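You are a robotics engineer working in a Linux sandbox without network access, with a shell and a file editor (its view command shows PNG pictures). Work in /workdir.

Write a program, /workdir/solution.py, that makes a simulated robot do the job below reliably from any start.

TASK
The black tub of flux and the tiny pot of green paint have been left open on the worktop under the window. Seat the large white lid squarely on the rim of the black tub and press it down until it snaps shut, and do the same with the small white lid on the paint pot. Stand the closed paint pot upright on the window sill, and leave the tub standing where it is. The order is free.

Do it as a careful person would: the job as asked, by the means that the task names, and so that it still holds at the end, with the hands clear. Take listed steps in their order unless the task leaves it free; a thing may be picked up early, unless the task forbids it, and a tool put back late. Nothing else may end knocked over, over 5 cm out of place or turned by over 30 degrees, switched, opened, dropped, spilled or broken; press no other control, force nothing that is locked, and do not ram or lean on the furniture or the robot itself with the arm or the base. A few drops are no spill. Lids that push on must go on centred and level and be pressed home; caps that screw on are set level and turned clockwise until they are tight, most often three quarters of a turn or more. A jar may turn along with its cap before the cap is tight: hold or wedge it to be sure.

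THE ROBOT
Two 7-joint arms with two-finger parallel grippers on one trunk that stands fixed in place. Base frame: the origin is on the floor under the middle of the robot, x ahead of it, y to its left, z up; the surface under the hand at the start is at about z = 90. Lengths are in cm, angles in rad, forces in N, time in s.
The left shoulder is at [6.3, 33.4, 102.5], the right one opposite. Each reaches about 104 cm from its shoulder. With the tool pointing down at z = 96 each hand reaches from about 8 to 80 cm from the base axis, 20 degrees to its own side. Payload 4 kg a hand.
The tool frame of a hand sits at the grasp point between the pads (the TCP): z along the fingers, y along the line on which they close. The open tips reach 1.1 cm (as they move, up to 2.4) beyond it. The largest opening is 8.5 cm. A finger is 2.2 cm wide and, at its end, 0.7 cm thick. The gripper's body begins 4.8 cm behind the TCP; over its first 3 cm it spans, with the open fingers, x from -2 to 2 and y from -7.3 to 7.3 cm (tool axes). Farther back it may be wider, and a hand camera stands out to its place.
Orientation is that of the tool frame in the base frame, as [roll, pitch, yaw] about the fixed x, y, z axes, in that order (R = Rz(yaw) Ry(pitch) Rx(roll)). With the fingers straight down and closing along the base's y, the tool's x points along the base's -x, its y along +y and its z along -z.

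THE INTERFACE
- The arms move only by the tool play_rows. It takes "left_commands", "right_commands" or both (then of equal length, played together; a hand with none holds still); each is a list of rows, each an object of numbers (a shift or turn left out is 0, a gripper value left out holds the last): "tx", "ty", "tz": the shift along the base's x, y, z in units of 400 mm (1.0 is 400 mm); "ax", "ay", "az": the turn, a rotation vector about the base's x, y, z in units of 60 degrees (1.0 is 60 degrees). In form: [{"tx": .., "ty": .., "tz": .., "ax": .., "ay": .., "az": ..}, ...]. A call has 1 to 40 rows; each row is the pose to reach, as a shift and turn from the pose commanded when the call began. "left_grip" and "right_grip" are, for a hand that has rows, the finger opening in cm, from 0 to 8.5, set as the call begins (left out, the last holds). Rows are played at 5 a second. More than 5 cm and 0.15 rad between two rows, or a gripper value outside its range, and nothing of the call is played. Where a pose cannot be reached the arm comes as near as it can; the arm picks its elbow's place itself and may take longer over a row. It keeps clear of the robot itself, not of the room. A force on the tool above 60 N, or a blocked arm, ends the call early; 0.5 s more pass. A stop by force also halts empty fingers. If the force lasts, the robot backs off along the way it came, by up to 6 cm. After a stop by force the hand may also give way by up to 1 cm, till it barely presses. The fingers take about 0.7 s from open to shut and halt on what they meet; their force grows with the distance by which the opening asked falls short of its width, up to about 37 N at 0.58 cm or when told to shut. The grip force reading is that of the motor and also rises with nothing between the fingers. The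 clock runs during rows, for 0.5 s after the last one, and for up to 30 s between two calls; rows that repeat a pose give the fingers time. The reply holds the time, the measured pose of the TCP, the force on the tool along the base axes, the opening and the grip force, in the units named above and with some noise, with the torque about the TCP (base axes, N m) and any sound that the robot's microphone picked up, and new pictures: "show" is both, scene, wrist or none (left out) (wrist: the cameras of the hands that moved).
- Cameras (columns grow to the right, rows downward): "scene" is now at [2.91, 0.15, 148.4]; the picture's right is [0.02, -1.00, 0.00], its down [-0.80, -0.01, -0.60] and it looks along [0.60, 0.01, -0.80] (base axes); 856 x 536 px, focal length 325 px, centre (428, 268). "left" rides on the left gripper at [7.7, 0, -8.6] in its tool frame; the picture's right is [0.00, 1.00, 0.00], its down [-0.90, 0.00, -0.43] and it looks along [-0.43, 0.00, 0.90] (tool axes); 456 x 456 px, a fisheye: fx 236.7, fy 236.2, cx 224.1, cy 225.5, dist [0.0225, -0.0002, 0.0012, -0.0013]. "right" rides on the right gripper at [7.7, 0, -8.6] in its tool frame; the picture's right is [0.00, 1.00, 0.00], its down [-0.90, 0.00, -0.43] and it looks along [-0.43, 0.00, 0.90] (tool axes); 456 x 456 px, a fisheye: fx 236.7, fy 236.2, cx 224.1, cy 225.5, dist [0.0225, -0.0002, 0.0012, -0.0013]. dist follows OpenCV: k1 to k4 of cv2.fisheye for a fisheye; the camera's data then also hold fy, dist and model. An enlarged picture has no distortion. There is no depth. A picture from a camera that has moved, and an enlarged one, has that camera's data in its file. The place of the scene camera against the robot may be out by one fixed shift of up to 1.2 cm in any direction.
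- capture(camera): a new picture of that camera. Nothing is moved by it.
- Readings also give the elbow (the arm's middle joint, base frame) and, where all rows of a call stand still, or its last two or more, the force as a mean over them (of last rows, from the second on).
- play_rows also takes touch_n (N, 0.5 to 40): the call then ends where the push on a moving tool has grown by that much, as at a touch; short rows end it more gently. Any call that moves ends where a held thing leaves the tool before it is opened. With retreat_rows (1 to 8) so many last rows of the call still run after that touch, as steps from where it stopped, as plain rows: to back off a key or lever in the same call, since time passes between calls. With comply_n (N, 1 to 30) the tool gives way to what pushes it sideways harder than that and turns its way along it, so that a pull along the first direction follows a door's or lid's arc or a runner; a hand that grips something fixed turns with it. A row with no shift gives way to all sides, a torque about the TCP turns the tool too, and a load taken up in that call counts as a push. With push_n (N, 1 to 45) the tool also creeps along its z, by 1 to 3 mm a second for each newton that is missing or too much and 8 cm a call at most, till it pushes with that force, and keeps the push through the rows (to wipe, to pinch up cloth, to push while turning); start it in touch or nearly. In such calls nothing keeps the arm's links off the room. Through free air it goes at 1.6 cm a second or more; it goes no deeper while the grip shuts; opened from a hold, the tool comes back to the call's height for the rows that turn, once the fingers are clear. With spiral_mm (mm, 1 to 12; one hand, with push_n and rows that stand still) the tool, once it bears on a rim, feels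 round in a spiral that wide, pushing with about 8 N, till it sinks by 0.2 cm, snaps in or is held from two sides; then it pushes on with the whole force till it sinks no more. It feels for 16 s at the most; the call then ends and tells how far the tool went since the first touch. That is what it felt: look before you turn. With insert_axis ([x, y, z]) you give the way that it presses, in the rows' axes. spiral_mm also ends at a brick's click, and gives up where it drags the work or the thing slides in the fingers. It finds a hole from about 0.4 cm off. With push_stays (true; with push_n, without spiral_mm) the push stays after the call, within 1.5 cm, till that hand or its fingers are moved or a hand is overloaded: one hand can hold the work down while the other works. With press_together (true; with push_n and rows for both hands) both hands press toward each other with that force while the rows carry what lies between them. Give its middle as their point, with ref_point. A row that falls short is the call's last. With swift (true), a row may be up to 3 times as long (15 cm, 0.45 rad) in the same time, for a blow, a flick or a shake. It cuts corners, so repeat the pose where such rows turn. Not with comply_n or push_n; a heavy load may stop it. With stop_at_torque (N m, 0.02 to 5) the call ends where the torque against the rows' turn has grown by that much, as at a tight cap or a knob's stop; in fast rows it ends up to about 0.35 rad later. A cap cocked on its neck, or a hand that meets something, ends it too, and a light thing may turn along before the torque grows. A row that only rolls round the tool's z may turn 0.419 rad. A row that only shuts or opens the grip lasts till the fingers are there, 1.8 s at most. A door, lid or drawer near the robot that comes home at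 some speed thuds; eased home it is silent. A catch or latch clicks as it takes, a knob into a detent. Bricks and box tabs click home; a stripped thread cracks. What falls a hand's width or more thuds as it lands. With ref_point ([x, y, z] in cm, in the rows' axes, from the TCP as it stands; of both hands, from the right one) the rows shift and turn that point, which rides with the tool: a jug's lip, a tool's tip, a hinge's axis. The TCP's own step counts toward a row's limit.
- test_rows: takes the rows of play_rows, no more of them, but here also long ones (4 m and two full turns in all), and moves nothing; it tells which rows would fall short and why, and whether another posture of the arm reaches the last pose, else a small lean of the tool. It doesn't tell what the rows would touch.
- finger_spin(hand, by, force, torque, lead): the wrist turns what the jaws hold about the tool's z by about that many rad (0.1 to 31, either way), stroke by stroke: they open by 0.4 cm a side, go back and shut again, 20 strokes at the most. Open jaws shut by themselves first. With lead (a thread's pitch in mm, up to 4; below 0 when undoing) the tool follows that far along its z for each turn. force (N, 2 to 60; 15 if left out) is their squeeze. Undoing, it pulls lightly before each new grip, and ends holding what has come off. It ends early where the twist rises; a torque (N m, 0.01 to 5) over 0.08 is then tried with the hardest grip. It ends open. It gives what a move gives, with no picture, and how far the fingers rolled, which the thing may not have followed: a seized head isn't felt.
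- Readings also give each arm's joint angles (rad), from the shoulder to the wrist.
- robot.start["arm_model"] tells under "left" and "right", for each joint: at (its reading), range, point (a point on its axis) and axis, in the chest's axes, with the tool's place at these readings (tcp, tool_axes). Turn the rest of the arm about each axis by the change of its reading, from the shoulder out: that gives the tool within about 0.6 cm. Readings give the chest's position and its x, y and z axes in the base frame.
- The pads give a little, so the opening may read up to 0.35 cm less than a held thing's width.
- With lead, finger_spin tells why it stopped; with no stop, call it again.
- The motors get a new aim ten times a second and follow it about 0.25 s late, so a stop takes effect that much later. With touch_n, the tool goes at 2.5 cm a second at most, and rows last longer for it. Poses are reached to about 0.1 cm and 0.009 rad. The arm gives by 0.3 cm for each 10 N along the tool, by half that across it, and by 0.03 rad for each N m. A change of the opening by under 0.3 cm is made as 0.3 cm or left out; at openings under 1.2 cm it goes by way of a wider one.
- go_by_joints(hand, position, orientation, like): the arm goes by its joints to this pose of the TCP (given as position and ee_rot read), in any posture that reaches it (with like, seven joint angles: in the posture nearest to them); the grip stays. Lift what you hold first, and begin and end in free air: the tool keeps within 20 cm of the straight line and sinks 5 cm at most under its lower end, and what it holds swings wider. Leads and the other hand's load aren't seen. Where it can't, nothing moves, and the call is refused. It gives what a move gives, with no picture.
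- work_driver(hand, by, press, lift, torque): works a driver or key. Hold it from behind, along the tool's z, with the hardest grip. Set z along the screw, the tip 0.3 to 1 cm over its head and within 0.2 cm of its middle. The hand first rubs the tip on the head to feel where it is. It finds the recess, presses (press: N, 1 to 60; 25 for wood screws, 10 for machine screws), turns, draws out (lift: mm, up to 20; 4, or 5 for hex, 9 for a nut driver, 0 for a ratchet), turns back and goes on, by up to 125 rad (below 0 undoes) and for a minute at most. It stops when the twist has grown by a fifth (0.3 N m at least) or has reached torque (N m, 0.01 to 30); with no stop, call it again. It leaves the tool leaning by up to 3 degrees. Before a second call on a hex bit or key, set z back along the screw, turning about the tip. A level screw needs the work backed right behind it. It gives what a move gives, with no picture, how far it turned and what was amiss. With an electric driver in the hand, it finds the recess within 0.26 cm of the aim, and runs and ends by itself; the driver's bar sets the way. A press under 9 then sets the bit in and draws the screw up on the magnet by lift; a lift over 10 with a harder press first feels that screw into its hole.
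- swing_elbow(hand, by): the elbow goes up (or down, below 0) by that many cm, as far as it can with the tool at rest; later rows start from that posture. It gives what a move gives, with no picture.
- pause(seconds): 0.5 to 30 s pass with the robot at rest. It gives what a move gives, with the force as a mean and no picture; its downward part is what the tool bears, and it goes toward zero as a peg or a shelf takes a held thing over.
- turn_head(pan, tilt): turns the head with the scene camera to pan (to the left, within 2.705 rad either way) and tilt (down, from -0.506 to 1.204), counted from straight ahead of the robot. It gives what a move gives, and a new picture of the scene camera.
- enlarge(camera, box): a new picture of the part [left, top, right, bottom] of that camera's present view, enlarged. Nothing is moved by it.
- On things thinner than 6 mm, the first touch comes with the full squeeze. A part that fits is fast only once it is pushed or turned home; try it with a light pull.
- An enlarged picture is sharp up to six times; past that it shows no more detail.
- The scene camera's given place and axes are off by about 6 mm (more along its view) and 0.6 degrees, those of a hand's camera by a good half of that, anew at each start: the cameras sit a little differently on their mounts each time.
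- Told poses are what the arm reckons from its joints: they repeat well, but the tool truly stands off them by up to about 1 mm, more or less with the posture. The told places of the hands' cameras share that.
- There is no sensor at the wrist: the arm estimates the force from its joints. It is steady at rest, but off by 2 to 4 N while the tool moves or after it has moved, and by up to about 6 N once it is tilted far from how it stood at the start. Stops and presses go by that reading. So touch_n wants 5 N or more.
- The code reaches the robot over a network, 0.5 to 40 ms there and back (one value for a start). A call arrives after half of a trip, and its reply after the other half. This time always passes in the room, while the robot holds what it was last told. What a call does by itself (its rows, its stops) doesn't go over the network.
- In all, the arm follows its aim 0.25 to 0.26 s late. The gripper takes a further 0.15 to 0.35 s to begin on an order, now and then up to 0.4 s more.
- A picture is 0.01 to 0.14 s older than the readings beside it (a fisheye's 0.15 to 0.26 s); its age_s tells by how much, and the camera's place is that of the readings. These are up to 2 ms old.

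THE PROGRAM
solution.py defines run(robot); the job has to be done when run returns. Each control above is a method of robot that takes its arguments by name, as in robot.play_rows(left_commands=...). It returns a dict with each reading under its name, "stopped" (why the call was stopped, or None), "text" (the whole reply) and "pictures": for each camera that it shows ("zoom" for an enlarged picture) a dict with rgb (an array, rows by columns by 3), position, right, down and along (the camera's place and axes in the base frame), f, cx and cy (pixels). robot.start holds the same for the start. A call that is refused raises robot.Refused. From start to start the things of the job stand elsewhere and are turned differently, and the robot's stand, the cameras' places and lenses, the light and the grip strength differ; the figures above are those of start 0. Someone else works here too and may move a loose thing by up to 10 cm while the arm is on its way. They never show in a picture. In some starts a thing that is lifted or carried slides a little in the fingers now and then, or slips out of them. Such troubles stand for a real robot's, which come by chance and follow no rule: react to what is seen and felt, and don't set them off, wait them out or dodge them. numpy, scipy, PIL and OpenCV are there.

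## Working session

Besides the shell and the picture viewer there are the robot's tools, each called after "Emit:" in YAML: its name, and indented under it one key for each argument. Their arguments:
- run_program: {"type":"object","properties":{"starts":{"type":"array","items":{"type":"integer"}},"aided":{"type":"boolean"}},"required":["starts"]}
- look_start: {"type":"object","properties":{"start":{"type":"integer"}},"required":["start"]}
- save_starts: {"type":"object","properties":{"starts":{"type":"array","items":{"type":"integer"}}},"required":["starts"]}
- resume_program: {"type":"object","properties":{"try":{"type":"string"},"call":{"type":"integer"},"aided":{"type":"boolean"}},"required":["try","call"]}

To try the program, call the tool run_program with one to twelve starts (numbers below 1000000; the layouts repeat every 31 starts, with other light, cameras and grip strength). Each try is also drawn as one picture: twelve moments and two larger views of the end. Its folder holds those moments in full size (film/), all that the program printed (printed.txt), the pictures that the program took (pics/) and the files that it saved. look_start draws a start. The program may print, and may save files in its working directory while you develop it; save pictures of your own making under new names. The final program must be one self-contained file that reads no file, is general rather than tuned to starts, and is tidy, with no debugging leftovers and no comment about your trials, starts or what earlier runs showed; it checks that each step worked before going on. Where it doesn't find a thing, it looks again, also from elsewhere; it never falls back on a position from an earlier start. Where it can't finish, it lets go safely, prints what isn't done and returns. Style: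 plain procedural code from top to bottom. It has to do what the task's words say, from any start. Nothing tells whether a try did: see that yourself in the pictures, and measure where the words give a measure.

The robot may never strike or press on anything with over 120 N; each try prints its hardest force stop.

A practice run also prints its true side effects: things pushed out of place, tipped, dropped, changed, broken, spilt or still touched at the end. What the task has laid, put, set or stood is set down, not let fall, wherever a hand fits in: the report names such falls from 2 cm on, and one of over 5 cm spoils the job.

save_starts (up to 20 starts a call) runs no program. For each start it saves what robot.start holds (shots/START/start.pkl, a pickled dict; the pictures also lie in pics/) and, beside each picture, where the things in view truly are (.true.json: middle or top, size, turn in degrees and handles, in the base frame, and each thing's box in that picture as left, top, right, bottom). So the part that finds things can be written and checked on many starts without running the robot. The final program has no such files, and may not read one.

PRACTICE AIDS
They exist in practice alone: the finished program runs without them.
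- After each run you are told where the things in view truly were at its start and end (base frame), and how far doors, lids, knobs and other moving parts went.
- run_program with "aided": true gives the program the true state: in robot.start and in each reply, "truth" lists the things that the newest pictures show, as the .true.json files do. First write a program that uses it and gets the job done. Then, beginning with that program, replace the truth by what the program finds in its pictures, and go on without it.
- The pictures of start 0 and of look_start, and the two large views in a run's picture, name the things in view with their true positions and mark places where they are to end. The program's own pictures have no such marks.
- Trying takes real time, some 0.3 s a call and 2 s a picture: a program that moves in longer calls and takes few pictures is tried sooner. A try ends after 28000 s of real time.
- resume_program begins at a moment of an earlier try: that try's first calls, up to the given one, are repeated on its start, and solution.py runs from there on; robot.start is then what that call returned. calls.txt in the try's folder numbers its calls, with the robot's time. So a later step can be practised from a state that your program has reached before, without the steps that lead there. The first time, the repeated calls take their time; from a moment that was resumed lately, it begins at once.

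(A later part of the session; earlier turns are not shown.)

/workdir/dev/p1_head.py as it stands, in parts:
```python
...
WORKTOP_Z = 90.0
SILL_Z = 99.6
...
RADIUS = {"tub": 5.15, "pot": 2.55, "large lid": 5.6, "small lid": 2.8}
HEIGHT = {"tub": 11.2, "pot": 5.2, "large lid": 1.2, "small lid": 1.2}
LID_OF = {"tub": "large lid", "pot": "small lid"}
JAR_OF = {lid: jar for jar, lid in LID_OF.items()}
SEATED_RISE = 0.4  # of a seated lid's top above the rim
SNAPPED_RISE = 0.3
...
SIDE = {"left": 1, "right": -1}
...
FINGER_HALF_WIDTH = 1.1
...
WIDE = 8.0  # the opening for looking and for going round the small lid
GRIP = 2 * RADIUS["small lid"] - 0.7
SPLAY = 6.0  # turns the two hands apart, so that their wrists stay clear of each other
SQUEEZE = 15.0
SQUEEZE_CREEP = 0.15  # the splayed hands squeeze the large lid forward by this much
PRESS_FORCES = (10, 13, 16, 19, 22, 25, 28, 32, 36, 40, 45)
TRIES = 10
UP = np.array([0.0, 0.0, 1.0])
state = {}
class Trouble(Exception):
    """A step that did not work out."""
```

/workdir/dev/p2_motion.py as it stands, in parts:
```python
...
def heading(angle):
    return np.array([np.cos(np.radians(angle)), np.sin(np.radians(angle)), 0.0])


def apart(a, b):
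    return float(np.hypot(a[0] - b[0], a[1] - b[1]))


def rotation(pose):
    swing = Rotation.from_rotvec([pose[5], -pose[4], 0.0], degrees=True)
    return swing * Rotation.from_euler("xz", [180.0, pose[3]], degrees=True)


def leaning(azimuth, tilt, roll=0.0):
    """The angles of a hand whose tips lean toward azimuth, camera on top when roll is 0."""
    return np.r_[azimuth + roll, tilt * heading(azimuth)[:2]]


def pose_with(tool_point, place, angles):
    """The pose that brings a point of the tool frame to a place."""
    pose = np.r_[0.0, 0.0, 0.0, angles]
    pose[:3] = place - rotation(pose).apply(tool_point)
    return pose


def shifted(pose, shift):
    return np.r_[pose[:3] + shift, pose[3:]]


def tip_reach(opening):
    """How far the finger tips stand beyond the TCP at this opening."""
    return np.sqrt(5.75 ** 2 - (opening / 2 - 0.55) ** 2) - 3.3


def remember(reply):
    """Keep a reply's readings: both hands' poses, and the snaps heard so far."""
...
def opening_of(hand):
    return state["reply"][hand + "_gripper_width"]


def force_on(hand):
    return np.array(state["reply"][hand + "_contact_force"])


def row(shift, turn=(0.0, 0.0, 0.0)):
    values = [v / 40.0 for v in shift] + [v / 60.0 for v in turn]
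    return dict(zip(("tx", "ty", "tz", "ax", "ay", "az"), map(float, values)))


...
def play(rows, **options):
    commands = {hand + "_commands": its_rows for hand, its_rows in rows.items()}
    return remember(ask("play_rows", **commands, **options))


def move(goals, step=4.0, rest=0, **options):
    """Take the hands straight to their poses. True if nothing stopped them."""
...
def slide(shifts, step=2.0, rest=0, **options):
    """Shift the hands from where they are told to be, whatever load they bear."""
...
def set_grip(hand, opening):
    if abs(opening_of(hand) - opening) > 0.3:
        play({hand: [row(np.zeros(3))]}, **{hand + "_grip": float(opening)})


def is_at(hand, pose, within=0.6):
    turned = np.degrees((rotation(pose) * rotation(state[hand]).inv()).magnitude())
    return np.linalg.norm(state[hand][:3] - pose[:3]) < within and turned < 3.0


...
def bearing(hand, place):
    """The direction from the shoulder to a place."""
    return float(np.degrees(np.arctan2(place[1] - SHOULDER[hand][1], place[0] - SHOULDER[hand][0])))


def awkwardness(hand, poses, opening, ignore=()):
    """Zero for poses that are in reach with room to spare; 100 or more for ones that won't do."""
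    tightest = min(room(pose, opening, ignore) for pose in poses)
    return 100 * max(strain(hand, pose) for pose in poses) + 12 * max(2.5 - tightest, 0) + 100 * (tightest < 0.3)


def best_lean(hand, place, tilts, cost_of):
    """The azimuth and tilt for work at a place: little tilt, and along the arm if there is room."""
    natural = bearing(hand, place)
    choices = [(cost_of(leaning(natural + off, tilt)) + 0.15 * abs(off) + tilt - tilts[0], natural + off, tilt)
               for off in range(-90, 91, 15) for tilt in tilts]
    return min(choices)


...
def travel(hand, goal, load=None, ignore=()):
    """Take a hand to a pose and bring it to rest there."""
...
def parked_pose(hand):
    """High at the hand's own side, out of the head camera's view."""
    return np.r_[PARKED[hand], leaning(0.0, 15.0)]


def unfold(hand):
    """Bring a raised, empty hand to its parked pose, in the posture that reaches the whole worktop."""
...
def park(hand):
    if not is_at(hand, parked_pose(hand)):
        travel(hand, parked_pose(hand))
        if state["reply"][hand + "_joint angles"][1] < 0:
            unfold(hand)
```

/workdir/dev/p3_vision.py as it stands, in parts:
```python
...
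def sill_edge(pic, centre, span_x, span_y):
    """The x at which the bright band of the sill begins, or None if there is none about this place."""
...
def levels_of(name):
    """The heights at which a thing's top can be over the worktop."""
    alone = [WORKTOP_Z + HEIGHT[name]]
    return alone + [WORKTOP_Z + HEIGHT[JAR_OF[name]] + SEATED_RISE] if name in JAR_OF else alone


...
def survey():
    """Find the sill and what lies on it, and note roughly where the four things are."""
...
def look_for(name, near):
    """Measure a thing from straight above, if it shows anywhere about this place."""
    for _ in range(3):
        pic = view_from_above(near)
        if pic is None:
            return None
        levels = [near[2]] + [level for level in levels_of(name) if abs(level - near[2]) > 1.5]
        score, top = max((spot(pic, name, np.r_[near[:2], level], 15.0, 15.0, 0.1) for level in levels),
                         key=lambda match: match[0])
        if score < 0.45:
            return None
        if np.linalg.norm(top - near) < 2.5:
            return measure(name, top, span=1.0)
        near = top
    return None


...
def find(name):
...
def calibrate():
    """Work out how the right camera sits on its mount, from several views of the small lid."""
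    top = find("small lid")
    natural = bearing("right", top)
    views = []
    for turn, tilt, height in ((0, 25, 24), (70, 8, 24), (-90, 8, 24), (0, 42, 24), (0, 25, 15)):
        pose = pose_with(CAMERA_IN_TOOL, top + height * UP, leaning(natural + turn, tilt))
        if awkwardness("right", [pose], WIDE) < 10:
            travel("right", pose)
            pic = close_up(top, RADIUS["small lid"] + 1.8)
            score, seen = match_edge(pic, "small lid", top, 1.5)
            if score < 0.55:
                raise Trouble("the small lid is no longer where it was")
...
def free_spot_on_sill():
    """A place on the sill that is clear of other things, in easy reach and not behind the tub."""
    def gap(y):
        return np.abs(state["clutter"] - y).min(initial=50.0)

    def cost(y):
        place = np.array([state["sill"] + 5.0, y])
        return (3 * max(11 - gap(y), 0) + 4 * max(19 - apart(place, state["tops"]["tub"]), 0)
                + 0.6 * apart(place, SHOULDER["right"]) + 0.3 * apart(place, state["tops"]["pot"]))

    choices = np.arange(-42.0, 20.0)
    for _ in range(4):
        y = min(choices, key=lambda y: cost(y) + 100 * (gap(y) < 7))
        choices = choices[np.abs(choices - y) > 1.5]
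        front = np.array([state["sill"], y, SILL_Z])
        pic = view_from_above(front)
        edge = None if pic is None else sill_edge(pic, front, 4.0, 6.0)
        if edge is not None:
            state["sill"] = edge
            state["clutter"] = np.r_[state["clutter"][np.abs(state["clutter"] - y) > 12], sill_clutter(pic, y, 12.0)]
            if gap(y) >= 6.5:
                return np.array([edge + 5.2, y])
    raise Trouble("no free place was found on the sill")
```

```bash
cd /workdir; ls runs/018_start4 runs/018_start4/film; cat runs/018_start4/printed.txt | cut -c1-260 | head -80; cat dev/mont.py dev/showlog.py
```

```text
runs/018_start4:
calls.txt
film
film.png
log.pkl
pics
printed.txt
solution.py

runs/018_start4/film:
00_0s.png
01_14s.png
02_34s.png
03_52s.png
04_71s.png
05_86s.png
06_102s.png
07_122s.png
08_146s.png
09_174s.png
10_207s.png
11_241s.png
  t 58.6 ['stopped in row 8 (right hand): the held thing left the tool; the commanded pose is now the measured one'] [ 43.   -9.3 100.8  33.1  12.4   7.8] [0.3, 0.199, -0.321, 1.81, 0.096, 0.888, -0.082]
Trying again: the right hand was stopped: stopped in row 8 (right hand): the held thing left the tool; the commanded pose is now the measured one
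ELSEWHERE small lid [43.2 -9.3 91.2] [ 44.6 -13.4  91.2] tilt 0
measure small lid held [43.1 -9.1 98.2] tilt 1 near [43.15 -9.13 98.24] t 79.1
measure small lid held [48.2 -5.9 97.6] tilt 1 near [48.21 -5.98 97.62] t 80.8
touched small lid at 95.53 right 33 5 [-0.4  0.9  1.5]
  t 101.9 ['heard: snap'] [49.1 -5.4 97.9 33.2  4.3  3.1] [0.382, 0.489, -0.284, 1.463, 0.148, 1.119, -0.108]
pressed small lid 19 [-1.6 -2.1 18.4] True
pot closed True
pot away True
pinch plan (5.0, 0, 25)
pinched t 171.1 lid [51.1, 19.9, 90.6] 0 rel [-0.11 -0.02 -2.08] sep 13.31 [-0.5 12.9  1. ] [ -2.  -11.7   1.9]
leg t 174.0 lid [51.2, 20.0, 91.9] 1 rel [-0.07  0.02 -2.14] sep 13.30 [-0.8 13.5 -0.7] [ -2.5 -12.1  -0.9]
leg t 176.3 lid [51.1, 20.0, 105.0] 1 rel [-0.14 -0.04 -2.13] sep 13.28 [-0.7 14.3 -0.6] [  0.4 -10.1  -0.5]
leg t 179.4 lid [58.7, 13.5, 105.0] 1 rel [-0.08 -0.02 -2.07] sep 13.30 [-0.8 13.4  0.8] [ -1.2 -12.2  -1.4]
leg t 182.5 lid [66.2, 7.0, 105.1] 1 rel [-0.08  0.04 -2.03] sep 13.31 [-0.3 12.9 -0.5] [ -0.3 -11.2  -1.6]
leg t 186.7 lid [73.6, 0.4, 105.0] 1 rel [-0.12  0.01 -2.13] sep 13.33 [-1.1 13.5  0.1] [  0.4 -10.9  -0.7]
leg t 189.4 lid [73.7, 0.4, 102.4] 1 rel [-0.08 -0.02 -2.04] sep 13.33 [-0.4 13.8  0. ] [ -1.8 -11.8  -2.4]
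leg t 190.5 lid [73.6, 0.4, 102.4] 1 rel [-0.14 -0.   -2.09] sep 13.34 [-0.2 13.9  0.6] [ -1.6 -12.   -2.5]
leg t 192.8 lid [73.6, 0.4, 101.0] 0 rel [-0.05  0.   -2.07] sep 13.30 [ 0.2 13.7  1. ] [ -0.3 -11.    1.3]
   TRUTH MOVED flux tub [73.6, 0.4, 95.6] [73.3, 0.4, 95.6] 0 t 194.2
touched large lid at 101.58 left -26 25 [0.  1.2 0. ]
  t 233.1 ['heard: snap'] [ 39.9 -43.9 116.1   0.3  20.1  -0.2] [-0.312, -0.138, 0.105, 1.679, -0.129, 1.279, 0.442]
pressed large lid 25 [-5.3  3.9 25.2] True
tub closed True
import sys
from PIL import Image, ImageDraw
out=sys.argv[1]; cols=int(sys.argv[2]); w=int(sys.argv[3]); fs=sys.argv[4:]
ims=[Image.open(f).convert('RGB') for f in fs]
ims=[i.resize((w,int(i.height*w/i.width)),Image.LANCZOS) for i in ims]
h=max(i.height for i in ims)
W=Image.new('RGB',(w*cols,h*((len(ims)+cols-1)//cols)))
for k,i in enumerate(ims):
    ImageDraw.Draw(i).text((3,3),'/'.join(fs[k].split('/')[-3:]).replace('/pics','').replace('.png',''),fill=(255,0,0))
    W.paste(i,((k%cols)*w,(k//cols)*h))
W.save(out)
import pickle,sys,numpy as np,cv2
from PIL import Image
out=sys.argv[1]; kinds=sys.argv[2].split(','); W=int(sys.argv[3]); cols=int(sys.argv[4])
ims=[]
for d in sys.argv[5:]:
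    for e in pickle.load(open(d+'/log.pkl','rb')):
        if e['kind'] in kinds or kinds==['all']:
            im=np.ascontiguousarray(e['pic']['rgb']).astype(np.uint8)
            h=int(im.shape[0]*W/im.shape[1]); im=cv2.resize(im,(W,h),interpolation=cv2.INTER_AREA)
            cv2.putText(im,'%s %s %s'%(d.split('start')[-1],e['kind'],e['name']),(3,14),0,0.45,(255,0,0),1)
            ims.append(im)
H=max(i.shape[0] for i in ims); rows=(len(ims)+cols-1)//cols
M=np.zeros((rows*H,cols*W,3),np.uint8)
for i,im in enumerate(ims): M[i//cols*H:i//cols*H+im.shape[0],i%cols*W:i%cols*W+W]=im
Image.fromarray(M).save(out); print(M.shape,len(ims))
```

View /workdir/start0/pics/000_scene.png

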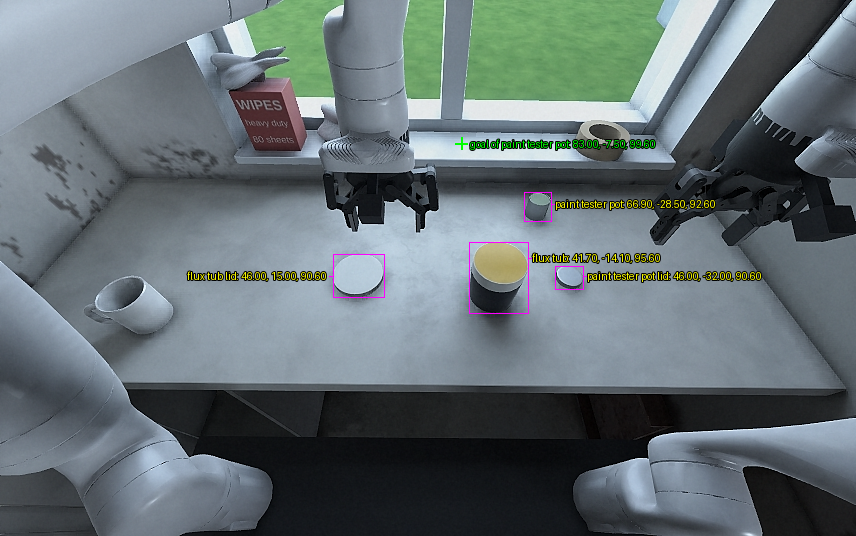

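```bash
cd /workdir; cp dev/p4_task.py dev/old/p4_task_aided.py; cat > dev/p4_task.py <<'EOF'


# ---------------------------------------------------------------- in the right hand's jaws

def lowest_corner(opening):
    """The middle of the finger tips' lower edge, for a hand that leans camera on top."""
    return np.array([-FINGER_HALF_WIDTH, 0.0, tip_reach(opening)])


def lid_hold(top, angles):
    """The pose in which the pads hold the small lid by its skirt and reach no lower than that."""
    corner = top - 0.7 * heading(angles[0]) - (HEIGHT["small lid"] - 0.15) * UP
    return pose_with(lowest_corner(2 * RADIUS["small lid"]), corner, angles)


def pot_hold(top, angles):
    """The pose in which the pads hold the closed pot round its lid."""
    return np.r_[top - 1.2 * UP, angles]


def plan_holds(hold_at, ends, tilts):
    """The hand's angles at each end (top, things to ignore) of a carry that keeps its load level."""
    def best(top, ignore, tilt):
        def cost_of(angles):
            hold = hold_at(top, angles)
            return awkwardness("right", [hold, shifted(hold, 3 * UP)], WIDE, ignore)
        return best_lean("right", top, [tilt], cost_of)

    plans = [[best(top, ignore, tilt) for top, ignore in ends] for tilt in tilts]
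    plan = min(plans, key=lambda ends: sum(end[0] for end in ends) + ends[0][2])
    if max(end[0] for end in plan) >= 100:
        raise Trouble("there is no room for the right hand")
    return [leaning(azimuth, tilt) for _, azimuth, tilt in plan]


def is_holding():
    return abs(opening_of("right") - 2 * RADIUS["small lid"]) < 0.4


def take(hold_at, angles, names):
    """Grip the small lid, alone or on its pot. Gives the place of its top in the tool frame."""
    top = state["tops"]["small lid"]
    set_grip("right", WIDE)
    travel("right", shifted(hold_at(top, angles), 3.5 * UP), ignore=names)
    seen = measure("small lid", top)
    if seen is None or apart(seen, top) > 0.6:
        raise Trouble("the small lid is no longer where it was")
    if not move({"right": hold_at(seen, angles)}, step=0.5, touch_n=8):
        slide({"right": 4 * UP})
        raise Trouble("the fingers met something beside the small lid")
    set_grip("right", GRIP)
    if not is_holding():
        let_go()
        raise Trouble("the fingers did not close on the small lid")
    return rotation(state["right"]).inv().apply(seen - state["right"][:3])


def held_top(in_hand):
    """Where the top of the held small lid is now, for it may have slid in the fingers."""
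    expected = state["right"][:3] + rotation(state["right"]).apply(in_hand)
    seen = measure("small lid", expected, held=True) if is_holding() else None
    if seen is None:
        raise Trouble("the small lid is not in the fingers as it was taken")
    return seen


def lower_until_touch(gap):
    """Lower what is held by up to a little more than this gap. True if it came to rest on something."""
    return not slide({"right": -(gap + 1.2) * UP}, step=0.25, touch_n=6) and is_holding()


def let_go():
    """Open the fingers and draw the hand up and back."""
    set_grip("right", WIDE)
    slide({"right": 2.5 * UP - 2.5 * rotation(state["right"]).apply(UP)})


def put_back(hold, load, names, in_hand):
    """After a trouble, set what is still held down where it was taken, or note where it fell."""
    try:
        if is_holding():
            travel("right", shifted(hold, 2.5 * UP), load, names)
    finally:
        if is_holding():
            lower_until_touch(state["right"][2] - WORKTOP_Z)
        below = state["right"][:3] + rotation(state["right"]).apply(in_hand)
        if "pot" in names:
            state["tops"]["pot"] = np.r_[below[:2], WORKTOP_Z + HEIGHT["pot"]]
        state["tops"]["small lid"] = resting_top("small lid", below)
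        let_go()


def put_on_small_lid():
    lid, pot = state["tops"]["small lid"], state["tops"]["pot"]
    both = ("small lid", "pot")
    own = both if lies_on("pot") else both[:1]
    taking, putting = plan_holds(lid_hold, [(lid, own), (pot + SEATED_RISE * UP, both)], range(15, 41, 5))
    in_hand = take(lid_hold, taking, own)
    hold, load = state["right"].copy(), np.r_[in_hand, RADIUS["small lid"]]
    try:
        slide({"right": 2.5 * UP}, step=1.0)
        travel("right", pose_with(in_hand, pot - 6.0 * heading(putting[0]) + 3.0 * UP, putting), load, own)
        seen = measure("pot", pot, span=3.0)
        if seen is None:
            raise Trouble("the pot is no longer where it was")
        state["tops"]["pot"] = seen
        seat = seen + SEATED_RISE * UP
        slide({"right": seat + 2.0 * UP - held_top(in_hand)}, rest=2)
        for _ in range(3):
            top = held_top(in_hand)
            if apart(top, seat) < 0.06:
                break
            slide({"right": (seat - top) * (1 - UP)}, rest=2)
        if not lower_until_touch(top[2] - seat[2]):
            raise Trouble("the small lid did not come to rest on the pot")
    except Trouble:
        put_back(hold, load, both[:1], in_hand)
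        raise
    state["tops"]["small lid"] = seat
    let_go()


def stand_pot_on_sill():
    """Carry the closed pot to a free place on the sill. True if it is then seen to stand there."""
    both = ("small lid", "pot")
    tall = HEIGHT["pot"] + SNAPPED_RISE
    goal = np.r_[free_spot_on_sill(), SILL_Z + tall]
    top = find("small lid")
    state["tops"]["pot"] = top - SNAPPED_RISE * UP
    taking, putting = plan_holds(pot_hold, [(top, both), (goal, both)], range(25, 61, 5))
    in_hand = take(pot_hold, taking, both)
    hold = state["right"].copy()
    load = np.r_[in_hand - rotation(hold).inv().apply(tall / 2 * UP), 3.5]
    try:
        slide({"right": 2.5 * UP}, step=1.0)
        before = np.r_[state["sill"] - 6.0, goal[1], goal[2] + 2.5]
        travel("right", pose_with(in_hand, before, putting), load, both)
        slide({"right": goal + 2.5 * UP - held_top(in_hand)}, rest=2)
        if not lower_until_touch(held_top(in_hand)[2] - goal[2]):
            raise Trouble("the pot did not come to rest on the sill")
    except Trouble:
        put_back(hold, load, both, in_hand)
        raise
    state["tops"].update({"small lid": goal, "pot": goal - SNAPPED_RISE * UP})
    let_go()
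    top = find("small lid")
    return top[2] > SILL_Z and top[0] > state["sill"] + RADIUS["pot"]


# ---------------------------------------------------------------- between both hands

def pinch_pose(hand, top, azimuth, tilt, gap, back=0.0):
    """The pose in which the flat side of a shut hand stands this far off the large lid's skirt."""
    own = azimuth - SIDE[hand] * SPLAY
    corner = np.array([-FINGER_HALF_WIDTH, SIDE[hand] * -0.7, tip_reach(0.0) + back])
    place = (top + (RADIUS["large lid"] + gap) * heading(own + SIDE[hand] * 90)
             - max(0.7 * np.cos(np.radians(tilt)) - 0.4, 0) * heading(own) - (HEIGHT["large lid"] - 0.18) * UP)
    return pose_with(corner, place, leaning(own, tilt, SIDE[hand] * 90))


def beside_seat(seat, azimuth):
    """Where the carried large lid leaves the right camera a free view of the tub."""
    return seat + 4.0 * UP + 7.0 * heading(azimuth + 90) - 2.0 * heading(azimuth)


def plan_pinch(lid, seat):
    """The cost, azimuth and tilt of the best two-handed hold for both ends of the carry."""
    both = ("large lid", "tub")
    choices = []
    for azimuth in range(-50, 51, 10):
        for tilt in range(20, 51, 5):
            cost = 0.4 * abs(azimuth) + tilt - 20
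            for hand in SIDE:
                taking = [pinch_pose(hand, top, azimuth, tilt, 1.2, back)
                          for top, back in ((lid, 7.0), (lid, 0.0), (np.r_[lid[:2], seat[2] + 4], 0.0))]
                putting = [pinch_pose(hand, top, azimuth, tilt, 0.0) for top in (beside_seat(seat, azimuth), seat + 4 * UP)]
                cost += awkwardness(hand, taking, 0.0, both if lies_on("tub") else both[:1])
                cost += awkwardness(hand, putting, 0.0, both)
            choices.append((cost, azimuth, tilt))
    return min(choices)


def between_hands():
    return (state["left"][:3] + state["right"][:3]) / 2


def spread(pinch, by, rest=0):
    slide({hand: SIDE[hand] * by * pinch["across"] for hand in SIDE}, step=0.5, rest=rest)


def squeeze(pinch):
    """Close in until both hands press on the large lid. False if it is not between them."""
    for _ in range(12):
        slack = (state["left"][:3] - state["right"][:3]) @ pinch["across"] - pinch["width"]
        missing = SQUEEZE - (force_on("left") - force_on("right")) @ pinch["across"] / 2
        if missing < 3.0 or slack < -0.7:
            break
        spread(pinch, -min(0.02 * missing, 0.2), rest=2)
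    return missing < 3.0 and abs(slack) < 0.7


def reach_round_large_lid(lid, azimuth, tilt):
    """Bring the hands to either side of the large lid. Gives the figures of that pinch."""
    def poses(gap, back=0.0):
        return {hand: pinch_pose(hand, lid, azimuth, tilt, gap, back) for hand in SIDE}

    for hand in ("right", "left"):
        set_grip(hand, 0.0)
        travel(hand, poses(1.2, 7.0)[hand])
    seen = measure("large lid", lid, least=0.3)
    if seen is None or apart(seen, lid) > 1.0:
        raise Trouble("the large lid is no longer where it was")
    if not move(poses(1.2), step=0.5, touch_n=8):
        move(poses(1.2, 7.0))
        raise Trouble("the fingers met something beside the large lid")
    closed = poses(0.0)
    move(closed, step=0.4, rest=2)
    across = heading(azimuth + 90)
    return {"across": across, "width": (closed["left"] - closed["right"])[:3] @ across,
            "top": lid - (closed["left"] + closed["right"])[:3] / 2}


def carry(pinch, top, step=2.0):
    """Bring the pinched lid's top to a place, in legs after each of which the squeeze is checked."""
    legs = int(np.ceil(np.linalg.norm(top - pinch["top"] - between_hands()) / 14.0))
    for to_go in range(max(legs, 1), 0, -1):
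        shift = (top - pinch["top"] - between_hands()) / to_go
        if not (slide({hand: shift for hand in SIDE}, step, rest=2) and squeeze(pinch)):
            raise Trouble("the large lid is no longer between the hands")


def put_on_large_lid():
    lid, seat = state["tops"]["large lid"], state["tops"]["tub"] + SEATED_RISE * UP
    cost, azimuth, tilt = plan_pinch(lid, seat)
    if cost >= 100:
        raise Trouble("there is no room for both hands at the large lid")
    pinch = reach_round_large_lid(lid, azimuth, tilt)
    overhead = np.r_[lid[:2], seat[2] + 4.0]
    try:
        if not squeeze(pinch):
            raise Trouble("the hands did not close on the large lid")
        off = lid + SQUEEZE_CREEP * heading(azimuth) - pinch["top"] - between_hands()
        pinch["top"] += off - pinch["across"] * (off @ pinch["across"])
        carry(pinch, lid + 1.5 * UP, step=0.5)
        carry(pinch, overhead)
        carry(pinch, beside_seat(seat, azimuth))
        tub = measure("tub", state["tops"]["tub"], span=3.0, least=0.4)
        if tub is None:
            raise Trouble("the tub is no longer where it was")
        state["tops"]["tub"], seat = tub, tub + SEATED_RISE * UP
        carry(pinch, seat + 4.0 * UP)
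        carry(pinch, seat + 1.4 * UP, step=1.0)
        carry(pinch, seat + 1.4 * UP)
        carry(pinch, seat - 0.1 * UP, step=0.25)
    except Trouble:
        if squeeze(pinch):
            slide({hand: overhead - pinch["top"] - between_hands() for hand in SIDE})
            slide({hand: (lid[2] - overhead[2]) * UP for hand in SIDE}, step=0.5, touch_n=8)
        raise
    finally:
        state["tops"]["large lid"] = resting_top("large lid", between_hands() + pinch["top"])
        spread(pinch, 2.0)
        slide({hand: 4.0 * UP - 3.0 * heading(azimuth) for hand in SIDE})
        park("left")


# ---------------------------------------------------------------- pressing a lid home

def press_home(jar):
    """Feel whether the lid is seated, and if so press its middle harder and harder until it snaps."""
    lid = LID_OF[jar]
    top = state["tops"][lid]
    edge = lowest_corner(0.0)

    def plan_for(hand):
        def cost_of(angles):
            poses = [pose_with(edge, top + lift * UP, angles) for lift in (0, 2.5)]
            return awkwardness(hand, poses, 0.0, (jar, lid))
        return best_lean(hand, top, range(5, 51, 5), cost_of) + (hand,)

    _, azimuth, tilt, hand = min(plan_for(hand) for hand in (SIDE if jar == "tub" else ["right"]))
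    if hand == "left":
        park("right")
    set_grip(hand, 0.0)
    travel(hand, pose_with(edge, top + 2.5 * UP, leaning(azimuth, tilt)))
    touched = not slide({hand: -3.5 * UP}, step=0.3, touch_n=6)
    height = (state[hand][:3] + rotation(state[hand]).apply(edge))[2]
    snaps, force = state["snaps"], 0
    if touched and abs(height - state["tops"][jar][2] - SEATED_RISE) < 0.25:
        for force in PRESS_FORCES:
            stopped = play({hand: [row(np.zeros(3))] * 6}, push_n=force, insert_axis=[0, 0, -1])["stopped"]
            if stopped or state["snaps"] > snaps:
                break
    elif touched:
        state["tops"][lid] = np.r_[top[:2], height]
    note("press", lid, hand, azimuth, tilt, touched, height, force, state["snaps"] > snaps)  # DEV
    slide({hand: (3.0 + force / 10) * UP}, step=0.6)
    park("left")
    if not touched:
        raise Trouble(f"the {lid} is no longer where it was")


# ---------------------------------------------------------------- the job

def lies_on(jar):
    return state["tops"][LID_OF[jar]][2] > WORKTOP_Z + HEIGHT[jar]


def resting_top(lid, place):
    """Where a lid's top comes to lie when it is let go at this place."""
    alone, on_jar = levels_of(lid)
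    jar = JAR_OF[lid]
    return np.r_[place[:2], on_jar if apart(place, state["tops"][jar]) < RADIUS[jar] else alone]


def close(jar, snaps):
    """Press a lid home if it is seated, or else put it on. True once a snap beyond these was heard."""
    top = find(LID_OF[jar])
    if not lies_on(jar):
        find(jar)
    elif state["snaps"] == snaps:
        if jar not in state["tops"] or apart(top, state["tops"][jar]) > 1.5:
            state["tops"][jar] = np.r_[top[:2], WORKTOP_Z + HEIGHT[jar]]
        press_home(jar)
    if state["snaps"] > snaps:
        return True
    if jar == "tub":
        put_on_large_lid()
    else:
        put_on_small_lid()
    return False


def draw_back():
    for hand in SIDE:
        if not is_at(hand, parked_pose(hand)):
            slide({hand: 3.0 * UP - 2.0 * rotation(state[hand]).apply(UP)})
    park("left")


def persist(step, *arguments):
    """Repeat a step until it tells that it is done. False if it never does."""
    for _ in range(TRIES):
        try:
            if step(*arguments):
                return True
        except Trouble as trouble:
            print(f"Trying again: {trouble}.")
            draw_back()
    return False


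def run(robot):
    state.clear()
    state.update(robot=robot, snaps=0, yaw={"left": 0.0, "right": 0.0}, tops={}, sill=np.inf, mount=np.zeros(6))
    remember(robot.start)
    done = {"close the paint pot": False, "stand the pot on the sill": False, "close the flux tub": False}
    try:
        for hand in SIDE:
            unfold(hand)
        survey()
        persist(calibrate)
        done["close the paint pot"] = persist(close, "pot", state["snaps"])
        done["stand the pot on the sill"] = done["close the paint pot"] and persist(stand_pot_on_sill)
        done["close the flux tub"] = persist(close, "tub", state["snaps"])
        park("right")
    except Trouble as trouble:
        print(f"Stopped: {trouble}.")
    for step, is_done in done.items():
        print("Done:" if is_done else "NOT done:", step)
EOF
python3 - <<'EOF'
import re
p='/workdir/dev/p3_vision.py'; s=open(p).read()
s=s.replace("        if score < 0.45:\n            return None\n        if np.linalg","        if score < 0.58:\n            return None\n        if np.linalg")
s=s.replace("sill_edge(pic, front, 4.0, 6.0)","sill_edge(pic, front, 5.5, 6.0)")
s=s.replace('''    top = find("small lid")
    natural = bearing("right", top)
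''','''    for jar in LID_OF:
        find(jar)
    top = find("small lid")
    natural = bearing("right", top)
''')
open(p,'w').write(s)
EOF
cat > dev/tail.py <<'EOF'


# ---- dev tail
import pickle, time
TRUE={'tub':'flux tub','pot':'paint tester pot','large lid':'flux tub lid','small lid':'paint tester pot lid'}
LOG=[]; TT={}
def now(): return state['reply']['t']
def note(*a): print('  [%.0f]'%now(),*[np.round(x,2) if isinstance(x,(float,np.ndarray,np.floating)) else x for x in a])
def upd(r):
    for t in r.get('truth') or []:
        o=TT.get(t['name'])
        if o and 'centre' in t and t['name'] not in (TRUE['large lid'],TRUE['small lid']) and np.linalg.norm(np.subtract(o['centre'],t['centre']))>0.25 and t.get('foot_top_z',[99])[0]<90.1: note('TRUTH MOVED',t['name'],o['centre'],t['centre'],t['tilt'])
        TT[t['name']]=t
def true_top(name):
    t=TT.get(TRUE[name])
    return None if t is None else np.array(t['centre'])+HEIGHT[name]/2*UP
_ask=ask
def ask(control,**k):
    r=_ask(control,**k); upd(r)
    for cam,pic in (r.get('pictures') or {}).items():
        LOG.append(dict(kind=control,name=None,pic=pic,truth=dict(TT),left=state['left'].copy(),right=state['right'].copy(),mount=state['mount'].copy(),t=now()))
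    if control in('play_rows','go_by_joints'):
        known=('t:','left_','right_','chest','head','left joints','right joints')
        ex=[l for l in r['text'].split('\n') if not l.startswith(known) and 'changed by as much as was asked' not in l and 'touch' not in l]
        if ex: note([e[:150] for e in ex],np.round(state['right'],1))
    return r
SC=[]
_me=match_edge
def match_edge(*a):
    r=_me(*a); SC.append(r[0]); return r
_measure=measure
def measure(name,near,**k):
    SC.clear(); r=_measure(name,near,**k); t=true_top(name)
    LOG[-1].update(kind='held' if k.get('held') else 'part' if 'least' in k else 'zoom',name=name,near=near,seen=r)
    note('measure',name,k,'score',max(SC),'seen',r,'-near',None if r is None else r-near,*(() if t is None else ('ERR',t if r is None else r-t,'tilt',TT[TRUE[name]]['tilt'])))
    return r
_spot=spot
def spot(pic,name,centre,*a):
    r=_spot(pic,name,centre,*a)
    LOG[-1].update(name=name,near=centre)
    if r[0]>0.35: note('spot',name,r[0],r[1],'true',true_top(name))
    return r
_pp=plan_pinch
def plan_pinch(*a):
    p=_pp(*a); note('pinch plan',p); return p
_ph=plan_holds
def plan_holds(*a):
    p=_ph(*a); note('holds',[(round(x[0]),round(np.hypot(x[1],x[2]))) for x in p]); return p
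_carry=carry
def carry(pinch,top,step=2.0):
    _carry(pinch,top,step); t=true_top('large lid')
    if t is not None and (step<2): note('carry',top,'true-believed',t-between_hands()-pinch['top'],'true lid-tub',t-true_top('tub'),'tilt',TT[TRUE['large lid']]['tilt'])
_cal=calibrate
def calibrate():
    r=_cal(); note('mount',state['mount']); return r
_fs=free_spot_on_sill
def free_spot_on_sill():
    r=_fs(); note('sill spot',r,'edge',state['sill'],'true',TT.get('garden window sill',{}).get('top')); return r
_run=run
def run(robot):
    upd(robot.start)
    try: _run(robot); note('end')
    finally: pickle.dump(LOG,open('log.pkl','wb'))
EOF
cat > dev/build.sh <<'EOF'
#!/bin/bash
cd /workdir
if [ "$1" = final ]; then cat dev/p1_head.py <(echo; echo) dev/p2_motion.py dev/p3_vision.py dev/p4_task.py | grep -v '# DEV$' > solution.py
else cat dev/p1_head.py <(echo; echo) dev/p2_motion.py dev/p3_vision.py dev/p4_task.py dev/tail.py "$@" > solution.py; fi
python3 -m py_compile solution.py && wc -l solution.py
EOF
chmod +x dev/build.sh; dev/build.sh
```

```text
1048 solution.py
```

Emit:
run_program:
  starts: [0,12]
  aided: true

```text
start 0: the program ran to its end; ended at 215 s after 152 calls; force stops 0; side effects: none; picture: runs/019_start0/film.png
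truly, at the start (base frame, cm): flux tub middle [41.7, -14.1, 95.6], turned 125.0 degrees; paint tester pot middle [66.9, -28.5, 92.6], turned 8.0 degrees; garden window sill top [83.0, -7.5, 99.6], turned -90.0 degrees; flux tub lid middle [46.0, 15.0, 90.6], turned -90.0 degrees; paint tester pot lid middle [46.0, -32.0, 90.6], turned -90.0 degrees
truly, at the end (base frame, cm): flux tub middle [41.4, -14.3, 95.6], turned 126.0 degrees; paint tester pot middle [81.6, -24.9, 102.2], turned 10.0 degrees; garden window sill top [83.0, -7.5, 99.6], turned -90.0 degrees; mug middle [34.4, 56.7, 94.5], turned 110.0 degrees; flux tub lid middle [41.4, -14.3, 100.9], turned -90.0 degrees; masking tape middle [82.8, -46.0, 101.9], turned -90.0 degrees; crumpled rag middle [84.1, 41.8, 117.4]; wipes box middle [82.8, 39.0, 107.1], turned -90.0 degrees; paint tester pot lid middle [81.6, -24.9, 104.5], turned -86.0 degrees
1.7 -25. ] edge 76.5 true [83.0, -7.5, 99.6]
  [99] spot small lid 0.79 [ 67.01 -28.35  95.6 ] true [ 66.9 -28.5  95.5]
  [99] spot small lid 0.49 [ 67.61 -28.65  91.2 ] true [ 66.9 -28.5  95.5]
  [99] measure small lid {'span': 1.0} score 0.92 seen [ 66.93 -28.55  95.6 ] -near [-0.08 -0.2   0.  ] ERR [ 0.03 -0.05  0.1 ] tilt 0
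  [99] holds [(5, 30), (6, 30)]
  [101] measure small lid {} score 0.93 seen [ 66.91 -28.56  95.6 ] -near [-0.01 -0.01  0.  ] ERR [ 0.01 -0.06  0.1 ] tilt 0
  [110] measure small lid {'held': True} score 0.95 seen [ 70.57 -25.   107.49] -near [ 0.03 -0.11 -0.12] ERR [ 0.07 -0.1  -0.01] tilt 0
  [112] measure small lid {'held': True} score 0.91 seen [ 81.65 -24.95 107.5 ] -near [ 0.03 -0.06 -0.12] ERR [ 0.05 -0.05 -0.  ] tilt 0
  [120] spot small lid 0.82 [ 81.5 -24.9 105.1] true [ 81.6 -24.9 105.1]
  [120] spot small lid 0.4 [ 66.7 -10.5  95.6] true [ 81.6 -24.9 105.1]
  [120] measure small lid {'span': 1.0} score 0.94 seen [ 81.57 -24.98 105.1 ] -near [ 0.07 -0.08  0.  ] ERR [-0.03 -0.08  0.  ] tilt 0
  [126] spot large lid 0.91 [46.  15.  91.2] true [46.  15.  91.2]
  [126] measure large lid {'span': 1.0} score 0.96 seen [46.05 14.9  91.2 ] -near [ 0.05 -0.1   0.  ] ERR [ 0.05 -0.1   0.  ] tilt 0
  [129] spot tub 0.94 [ 41.76 -14.12 101.2 ] true [ 41.7 -14.1 101.2]
  [129] measure tub {'span': 1.0} score 0.98 seen [ 41.73 -14.16 101.2 ] -near [-0.03 -0.04  0.  ] ERR [ 0.03 -0.06  0.  ] tilt 0
  [129] pinch plan (0.0, 0, 20)
  [143] measure large lid {'least': 0.3} score 0.49 seen [46.   14.76 91.2 ] -near [-0.05 -0.13  0.  ] ERR [-0.   -0.24  0.  ] tilt 0
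  [158] carry [46.05 14.9  92.7 ] true-believed [-0.09  0.01 -0.02] true lid-tub [ 4.3 29.  -8.7] tilt 1
  [166] measure tub {'span': 3.0, 'least': 0.4} score 0.77 seen [ 41.71 -14.19 101.2 ] -near [-0.02 -0.02  0.  ] ERR [ 0.01 -0.09  0.  ] tilt 0
  [169] carry [ 41.71 -14.19 103.  ] true-believed [-0.11  0.06 -0.02] true lid-tub [-0.1  0.   1.8] tilt 0
  [172] carry [ 41.71 -14.19 101.5 ] true-believed [-0.16  0.   -0.02] true lid-tub [-0.1  0.   0.4] tilt 0
  [187] spot large lid 0.87 [ 41.46 -14.3  101.6 ] true [ 41.4 -14.3 101.6]
  [187] measure large lid {'span': 1.0} score 0.92 seen [ 41.46 -14.37 101.6 ] -near [ 0.   -0.07  0.  ] ERR [ 0.06 -0.07  0.  ] tilt 0
  [206] ['heard: snap'] [ 45.9 -43.9 114.    0.4  15.1   0.3]
  [208] press large lid left -53.65 5 True 101.57 22 True
Done: close the paint pot
Done: stand the pot on the sill
Done: close the flux tub
  [215] end

start 12: the program ran to its end; ended at 233 s after 153 calls; force stops 0; side effects: none; picture: runs/019_start12/film.png
truly, at the start (base frame, cm): flux tub middle [76.7, 12.1, 95.6], turned 73.0 degrees; paint tester pot middle [50.2, -1.9, 92.6], turned -113.0 degrees; garden window sill top [93.0, -2.5, 99.6], turned -90.0 degrees; flux tub lid middle [56.0, 20.0, 90.6], turned -90.0 degrees; paint tester pot lid middle [56.0, -27.0, 90.6], turned -90.0 degrees
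truly, at the end (base frame, cm): flux tub middle [76.5, 12.2, 95.6], turned 73.0 degrees; paint tester pot middle [91.8, -18.1, 102.2], turned -139.0 degrees; garden window sill top [93.0, -2.5, 99.6], turned -90.0 degrees; mug middle [44.4, 61.7, 94.5], turned 110.0 degrees
8] spot small lid 0.77 [50.38 -1.7  95.6 ] true [50.3 -1.9 95.5]
  [98] spot small lid 0.46 [49.88 -1.6  91.2 ] true [50.3 -1.9 95.5]
  [98] measure small lid {'span': 1.0} score 0.9 seen [50.32 -1.8  95.6 ] -near [-0.06 -0.09  0.  ] ERR [0.02 0.1  0.1 ] tilt 0
  [98] holds [(36, 45), (10, 45)]
  [101] measure small lid {} score 0.89 seen [50.34 -1.84 95.6 ] -near [ 0.02 -0.04  0.  ] ERR [0.04 0.06 0.1 ] tilt 0
  [112] measure small lid {'held': True} score 0.97 seen [ 80.45 -17.9  107.69] -near [-0.01  0.05  0.1 ] ERR [-0.05  0.1   0.19] tilt 0
  [114] measure small lid {'held': True} score 0.91 seen [ 91.71 -18.01 107.53] -near [0.02 0.05 0.04] ERR [0.01 0.09 0.13] tilt 0
  [123] spot small lid 0.77 [ 91.8 -18.  105.1] true [ 91.8 -18.1 105.1]
  [123] spot small lid 0.51 [78.3 -5.3 95.6] true [ 91.8 -18.1 105.1]
  [123] measure small lid {'span': 1.0} score 0.94 seen [ 91.78 -18.03 105.1 ] -near [-0.02 -0.03  0.  ] ERR [-0.02  0.07  0.  ] tilt 0
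  [128] spot large lid 0.93 [55.9 20.2 91.2] true [56.  20.  91.2]
  [128] measure large lid {'span': 1.0} score 0.95 seen [55.94 20.09 91.2 ] -near [ 0.04 -0.11  0.  ] ERR [-0.06  0.09  0.  ] tilt 0
  [132] spot tub 0.96 [ 76.55  12.31 101.2 ] true [ 76.7  12.1 101.2]
  [132] measure tub {'span': 1.0} score 0.77 seen [ 76.63  12.23 101.2 ] -near [ 0.09 -0.08  0.  ] ERR [-0.07  0.13  0.  ] tilt 0
  [132] pinch plan (25.389590858520364, 10, 40)
  [148] measure large lid {'least': 0.3} score 0.43 seen [55.94 20.15 91.2 ] -near [0.   0.06 0.  ] ERR [-0.06  0.15  0.  ] tilt 0
  [165] carry [55.94 20.09 92.7 ] true-believed [ 0.1  -0.02 -0.02] true lid-tub [-20.6   7.9  -8.7] tilt 0
  [174] measure tub {'span': 3.0, 'least': 0.4} score 0.66 seen [ 76.63  12.23 101.2 ] -near [-0.01 -0.01  0.  ] ERR [-0.07  0.13  0.  ] tilt 0
  [181] carry [ 76.63  12.23 103.  ] true-believed [ 0.13 -0.02  0.05] true lid-tub [0.1 0.1 1.8] tilt 0
  [185] carry [ 76.63  12.23 101.5 ] true-believed [ 0.14 -0.   -0.03] true lid-tub [0.  0.  0.4] tilt 0
  [185] TRUTH MOVED flux tub [76.8, 12.2, 95.6] [76.5, 12.2, 95.6] 0
  [205] spot large lid 0.97 [ 76.46  12.3  101.6 ] true [ 76.5  12.1 101.6]
  [205] measure large lid {'span': 1.0} score 0.97 seen [ 76.43  12.27 101.6 ] -near [-0.03 -0.03  0.  ] ERR [-0.07  0.17  0.  ] tilt 0
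  [224] ['heard: snap'] [ 46.  -44.  114.    0.   15.1   0. ]
  [226] press large lid left -16.77 25 True 101.63 19 True
Done: close the paint pot
Done: stand the pot on the sill
Done: close the flux tub
  [233] end
```

```bash
cd /workdir; python3 - <<'EOF'
p='dev/tail.py'; s=open(p).read()
s=s.replace("def note(*a): print('  [%.0f]'%now(),*[np.round(x,2) if isinstance(x,(float,np.ndarray,np.floating)) else x for x in a])",
"NOTES=[]\ndef note(*a): NOTES.append(' '.join(['[%.0f]'%now()]+[str(np.round(x,2) if isinstance(x,(float,np.ndarray,np.floating)) else x) for x in a]))")
s=s.replace("finally: pickle.dump(LOG,open('log.pkl','wb'))","finally: pickle.dump(LOG,open('log.pkl','wb')); open('notes.txt','w').write('\\n'.join(NOTES)+'\\n')")
s+='''_db=draw_back
def draw_back():
    note('DRAW BACK'); _db()
'''
open(p,'w').write(s)
EOF
dev/build.sh; du -sh runs; df -h /workdir | tail -1; nproc
```

```text
1052 solution.py
824M	runs
/dev/vda        252G  2.4G   79G   3% /
2
```

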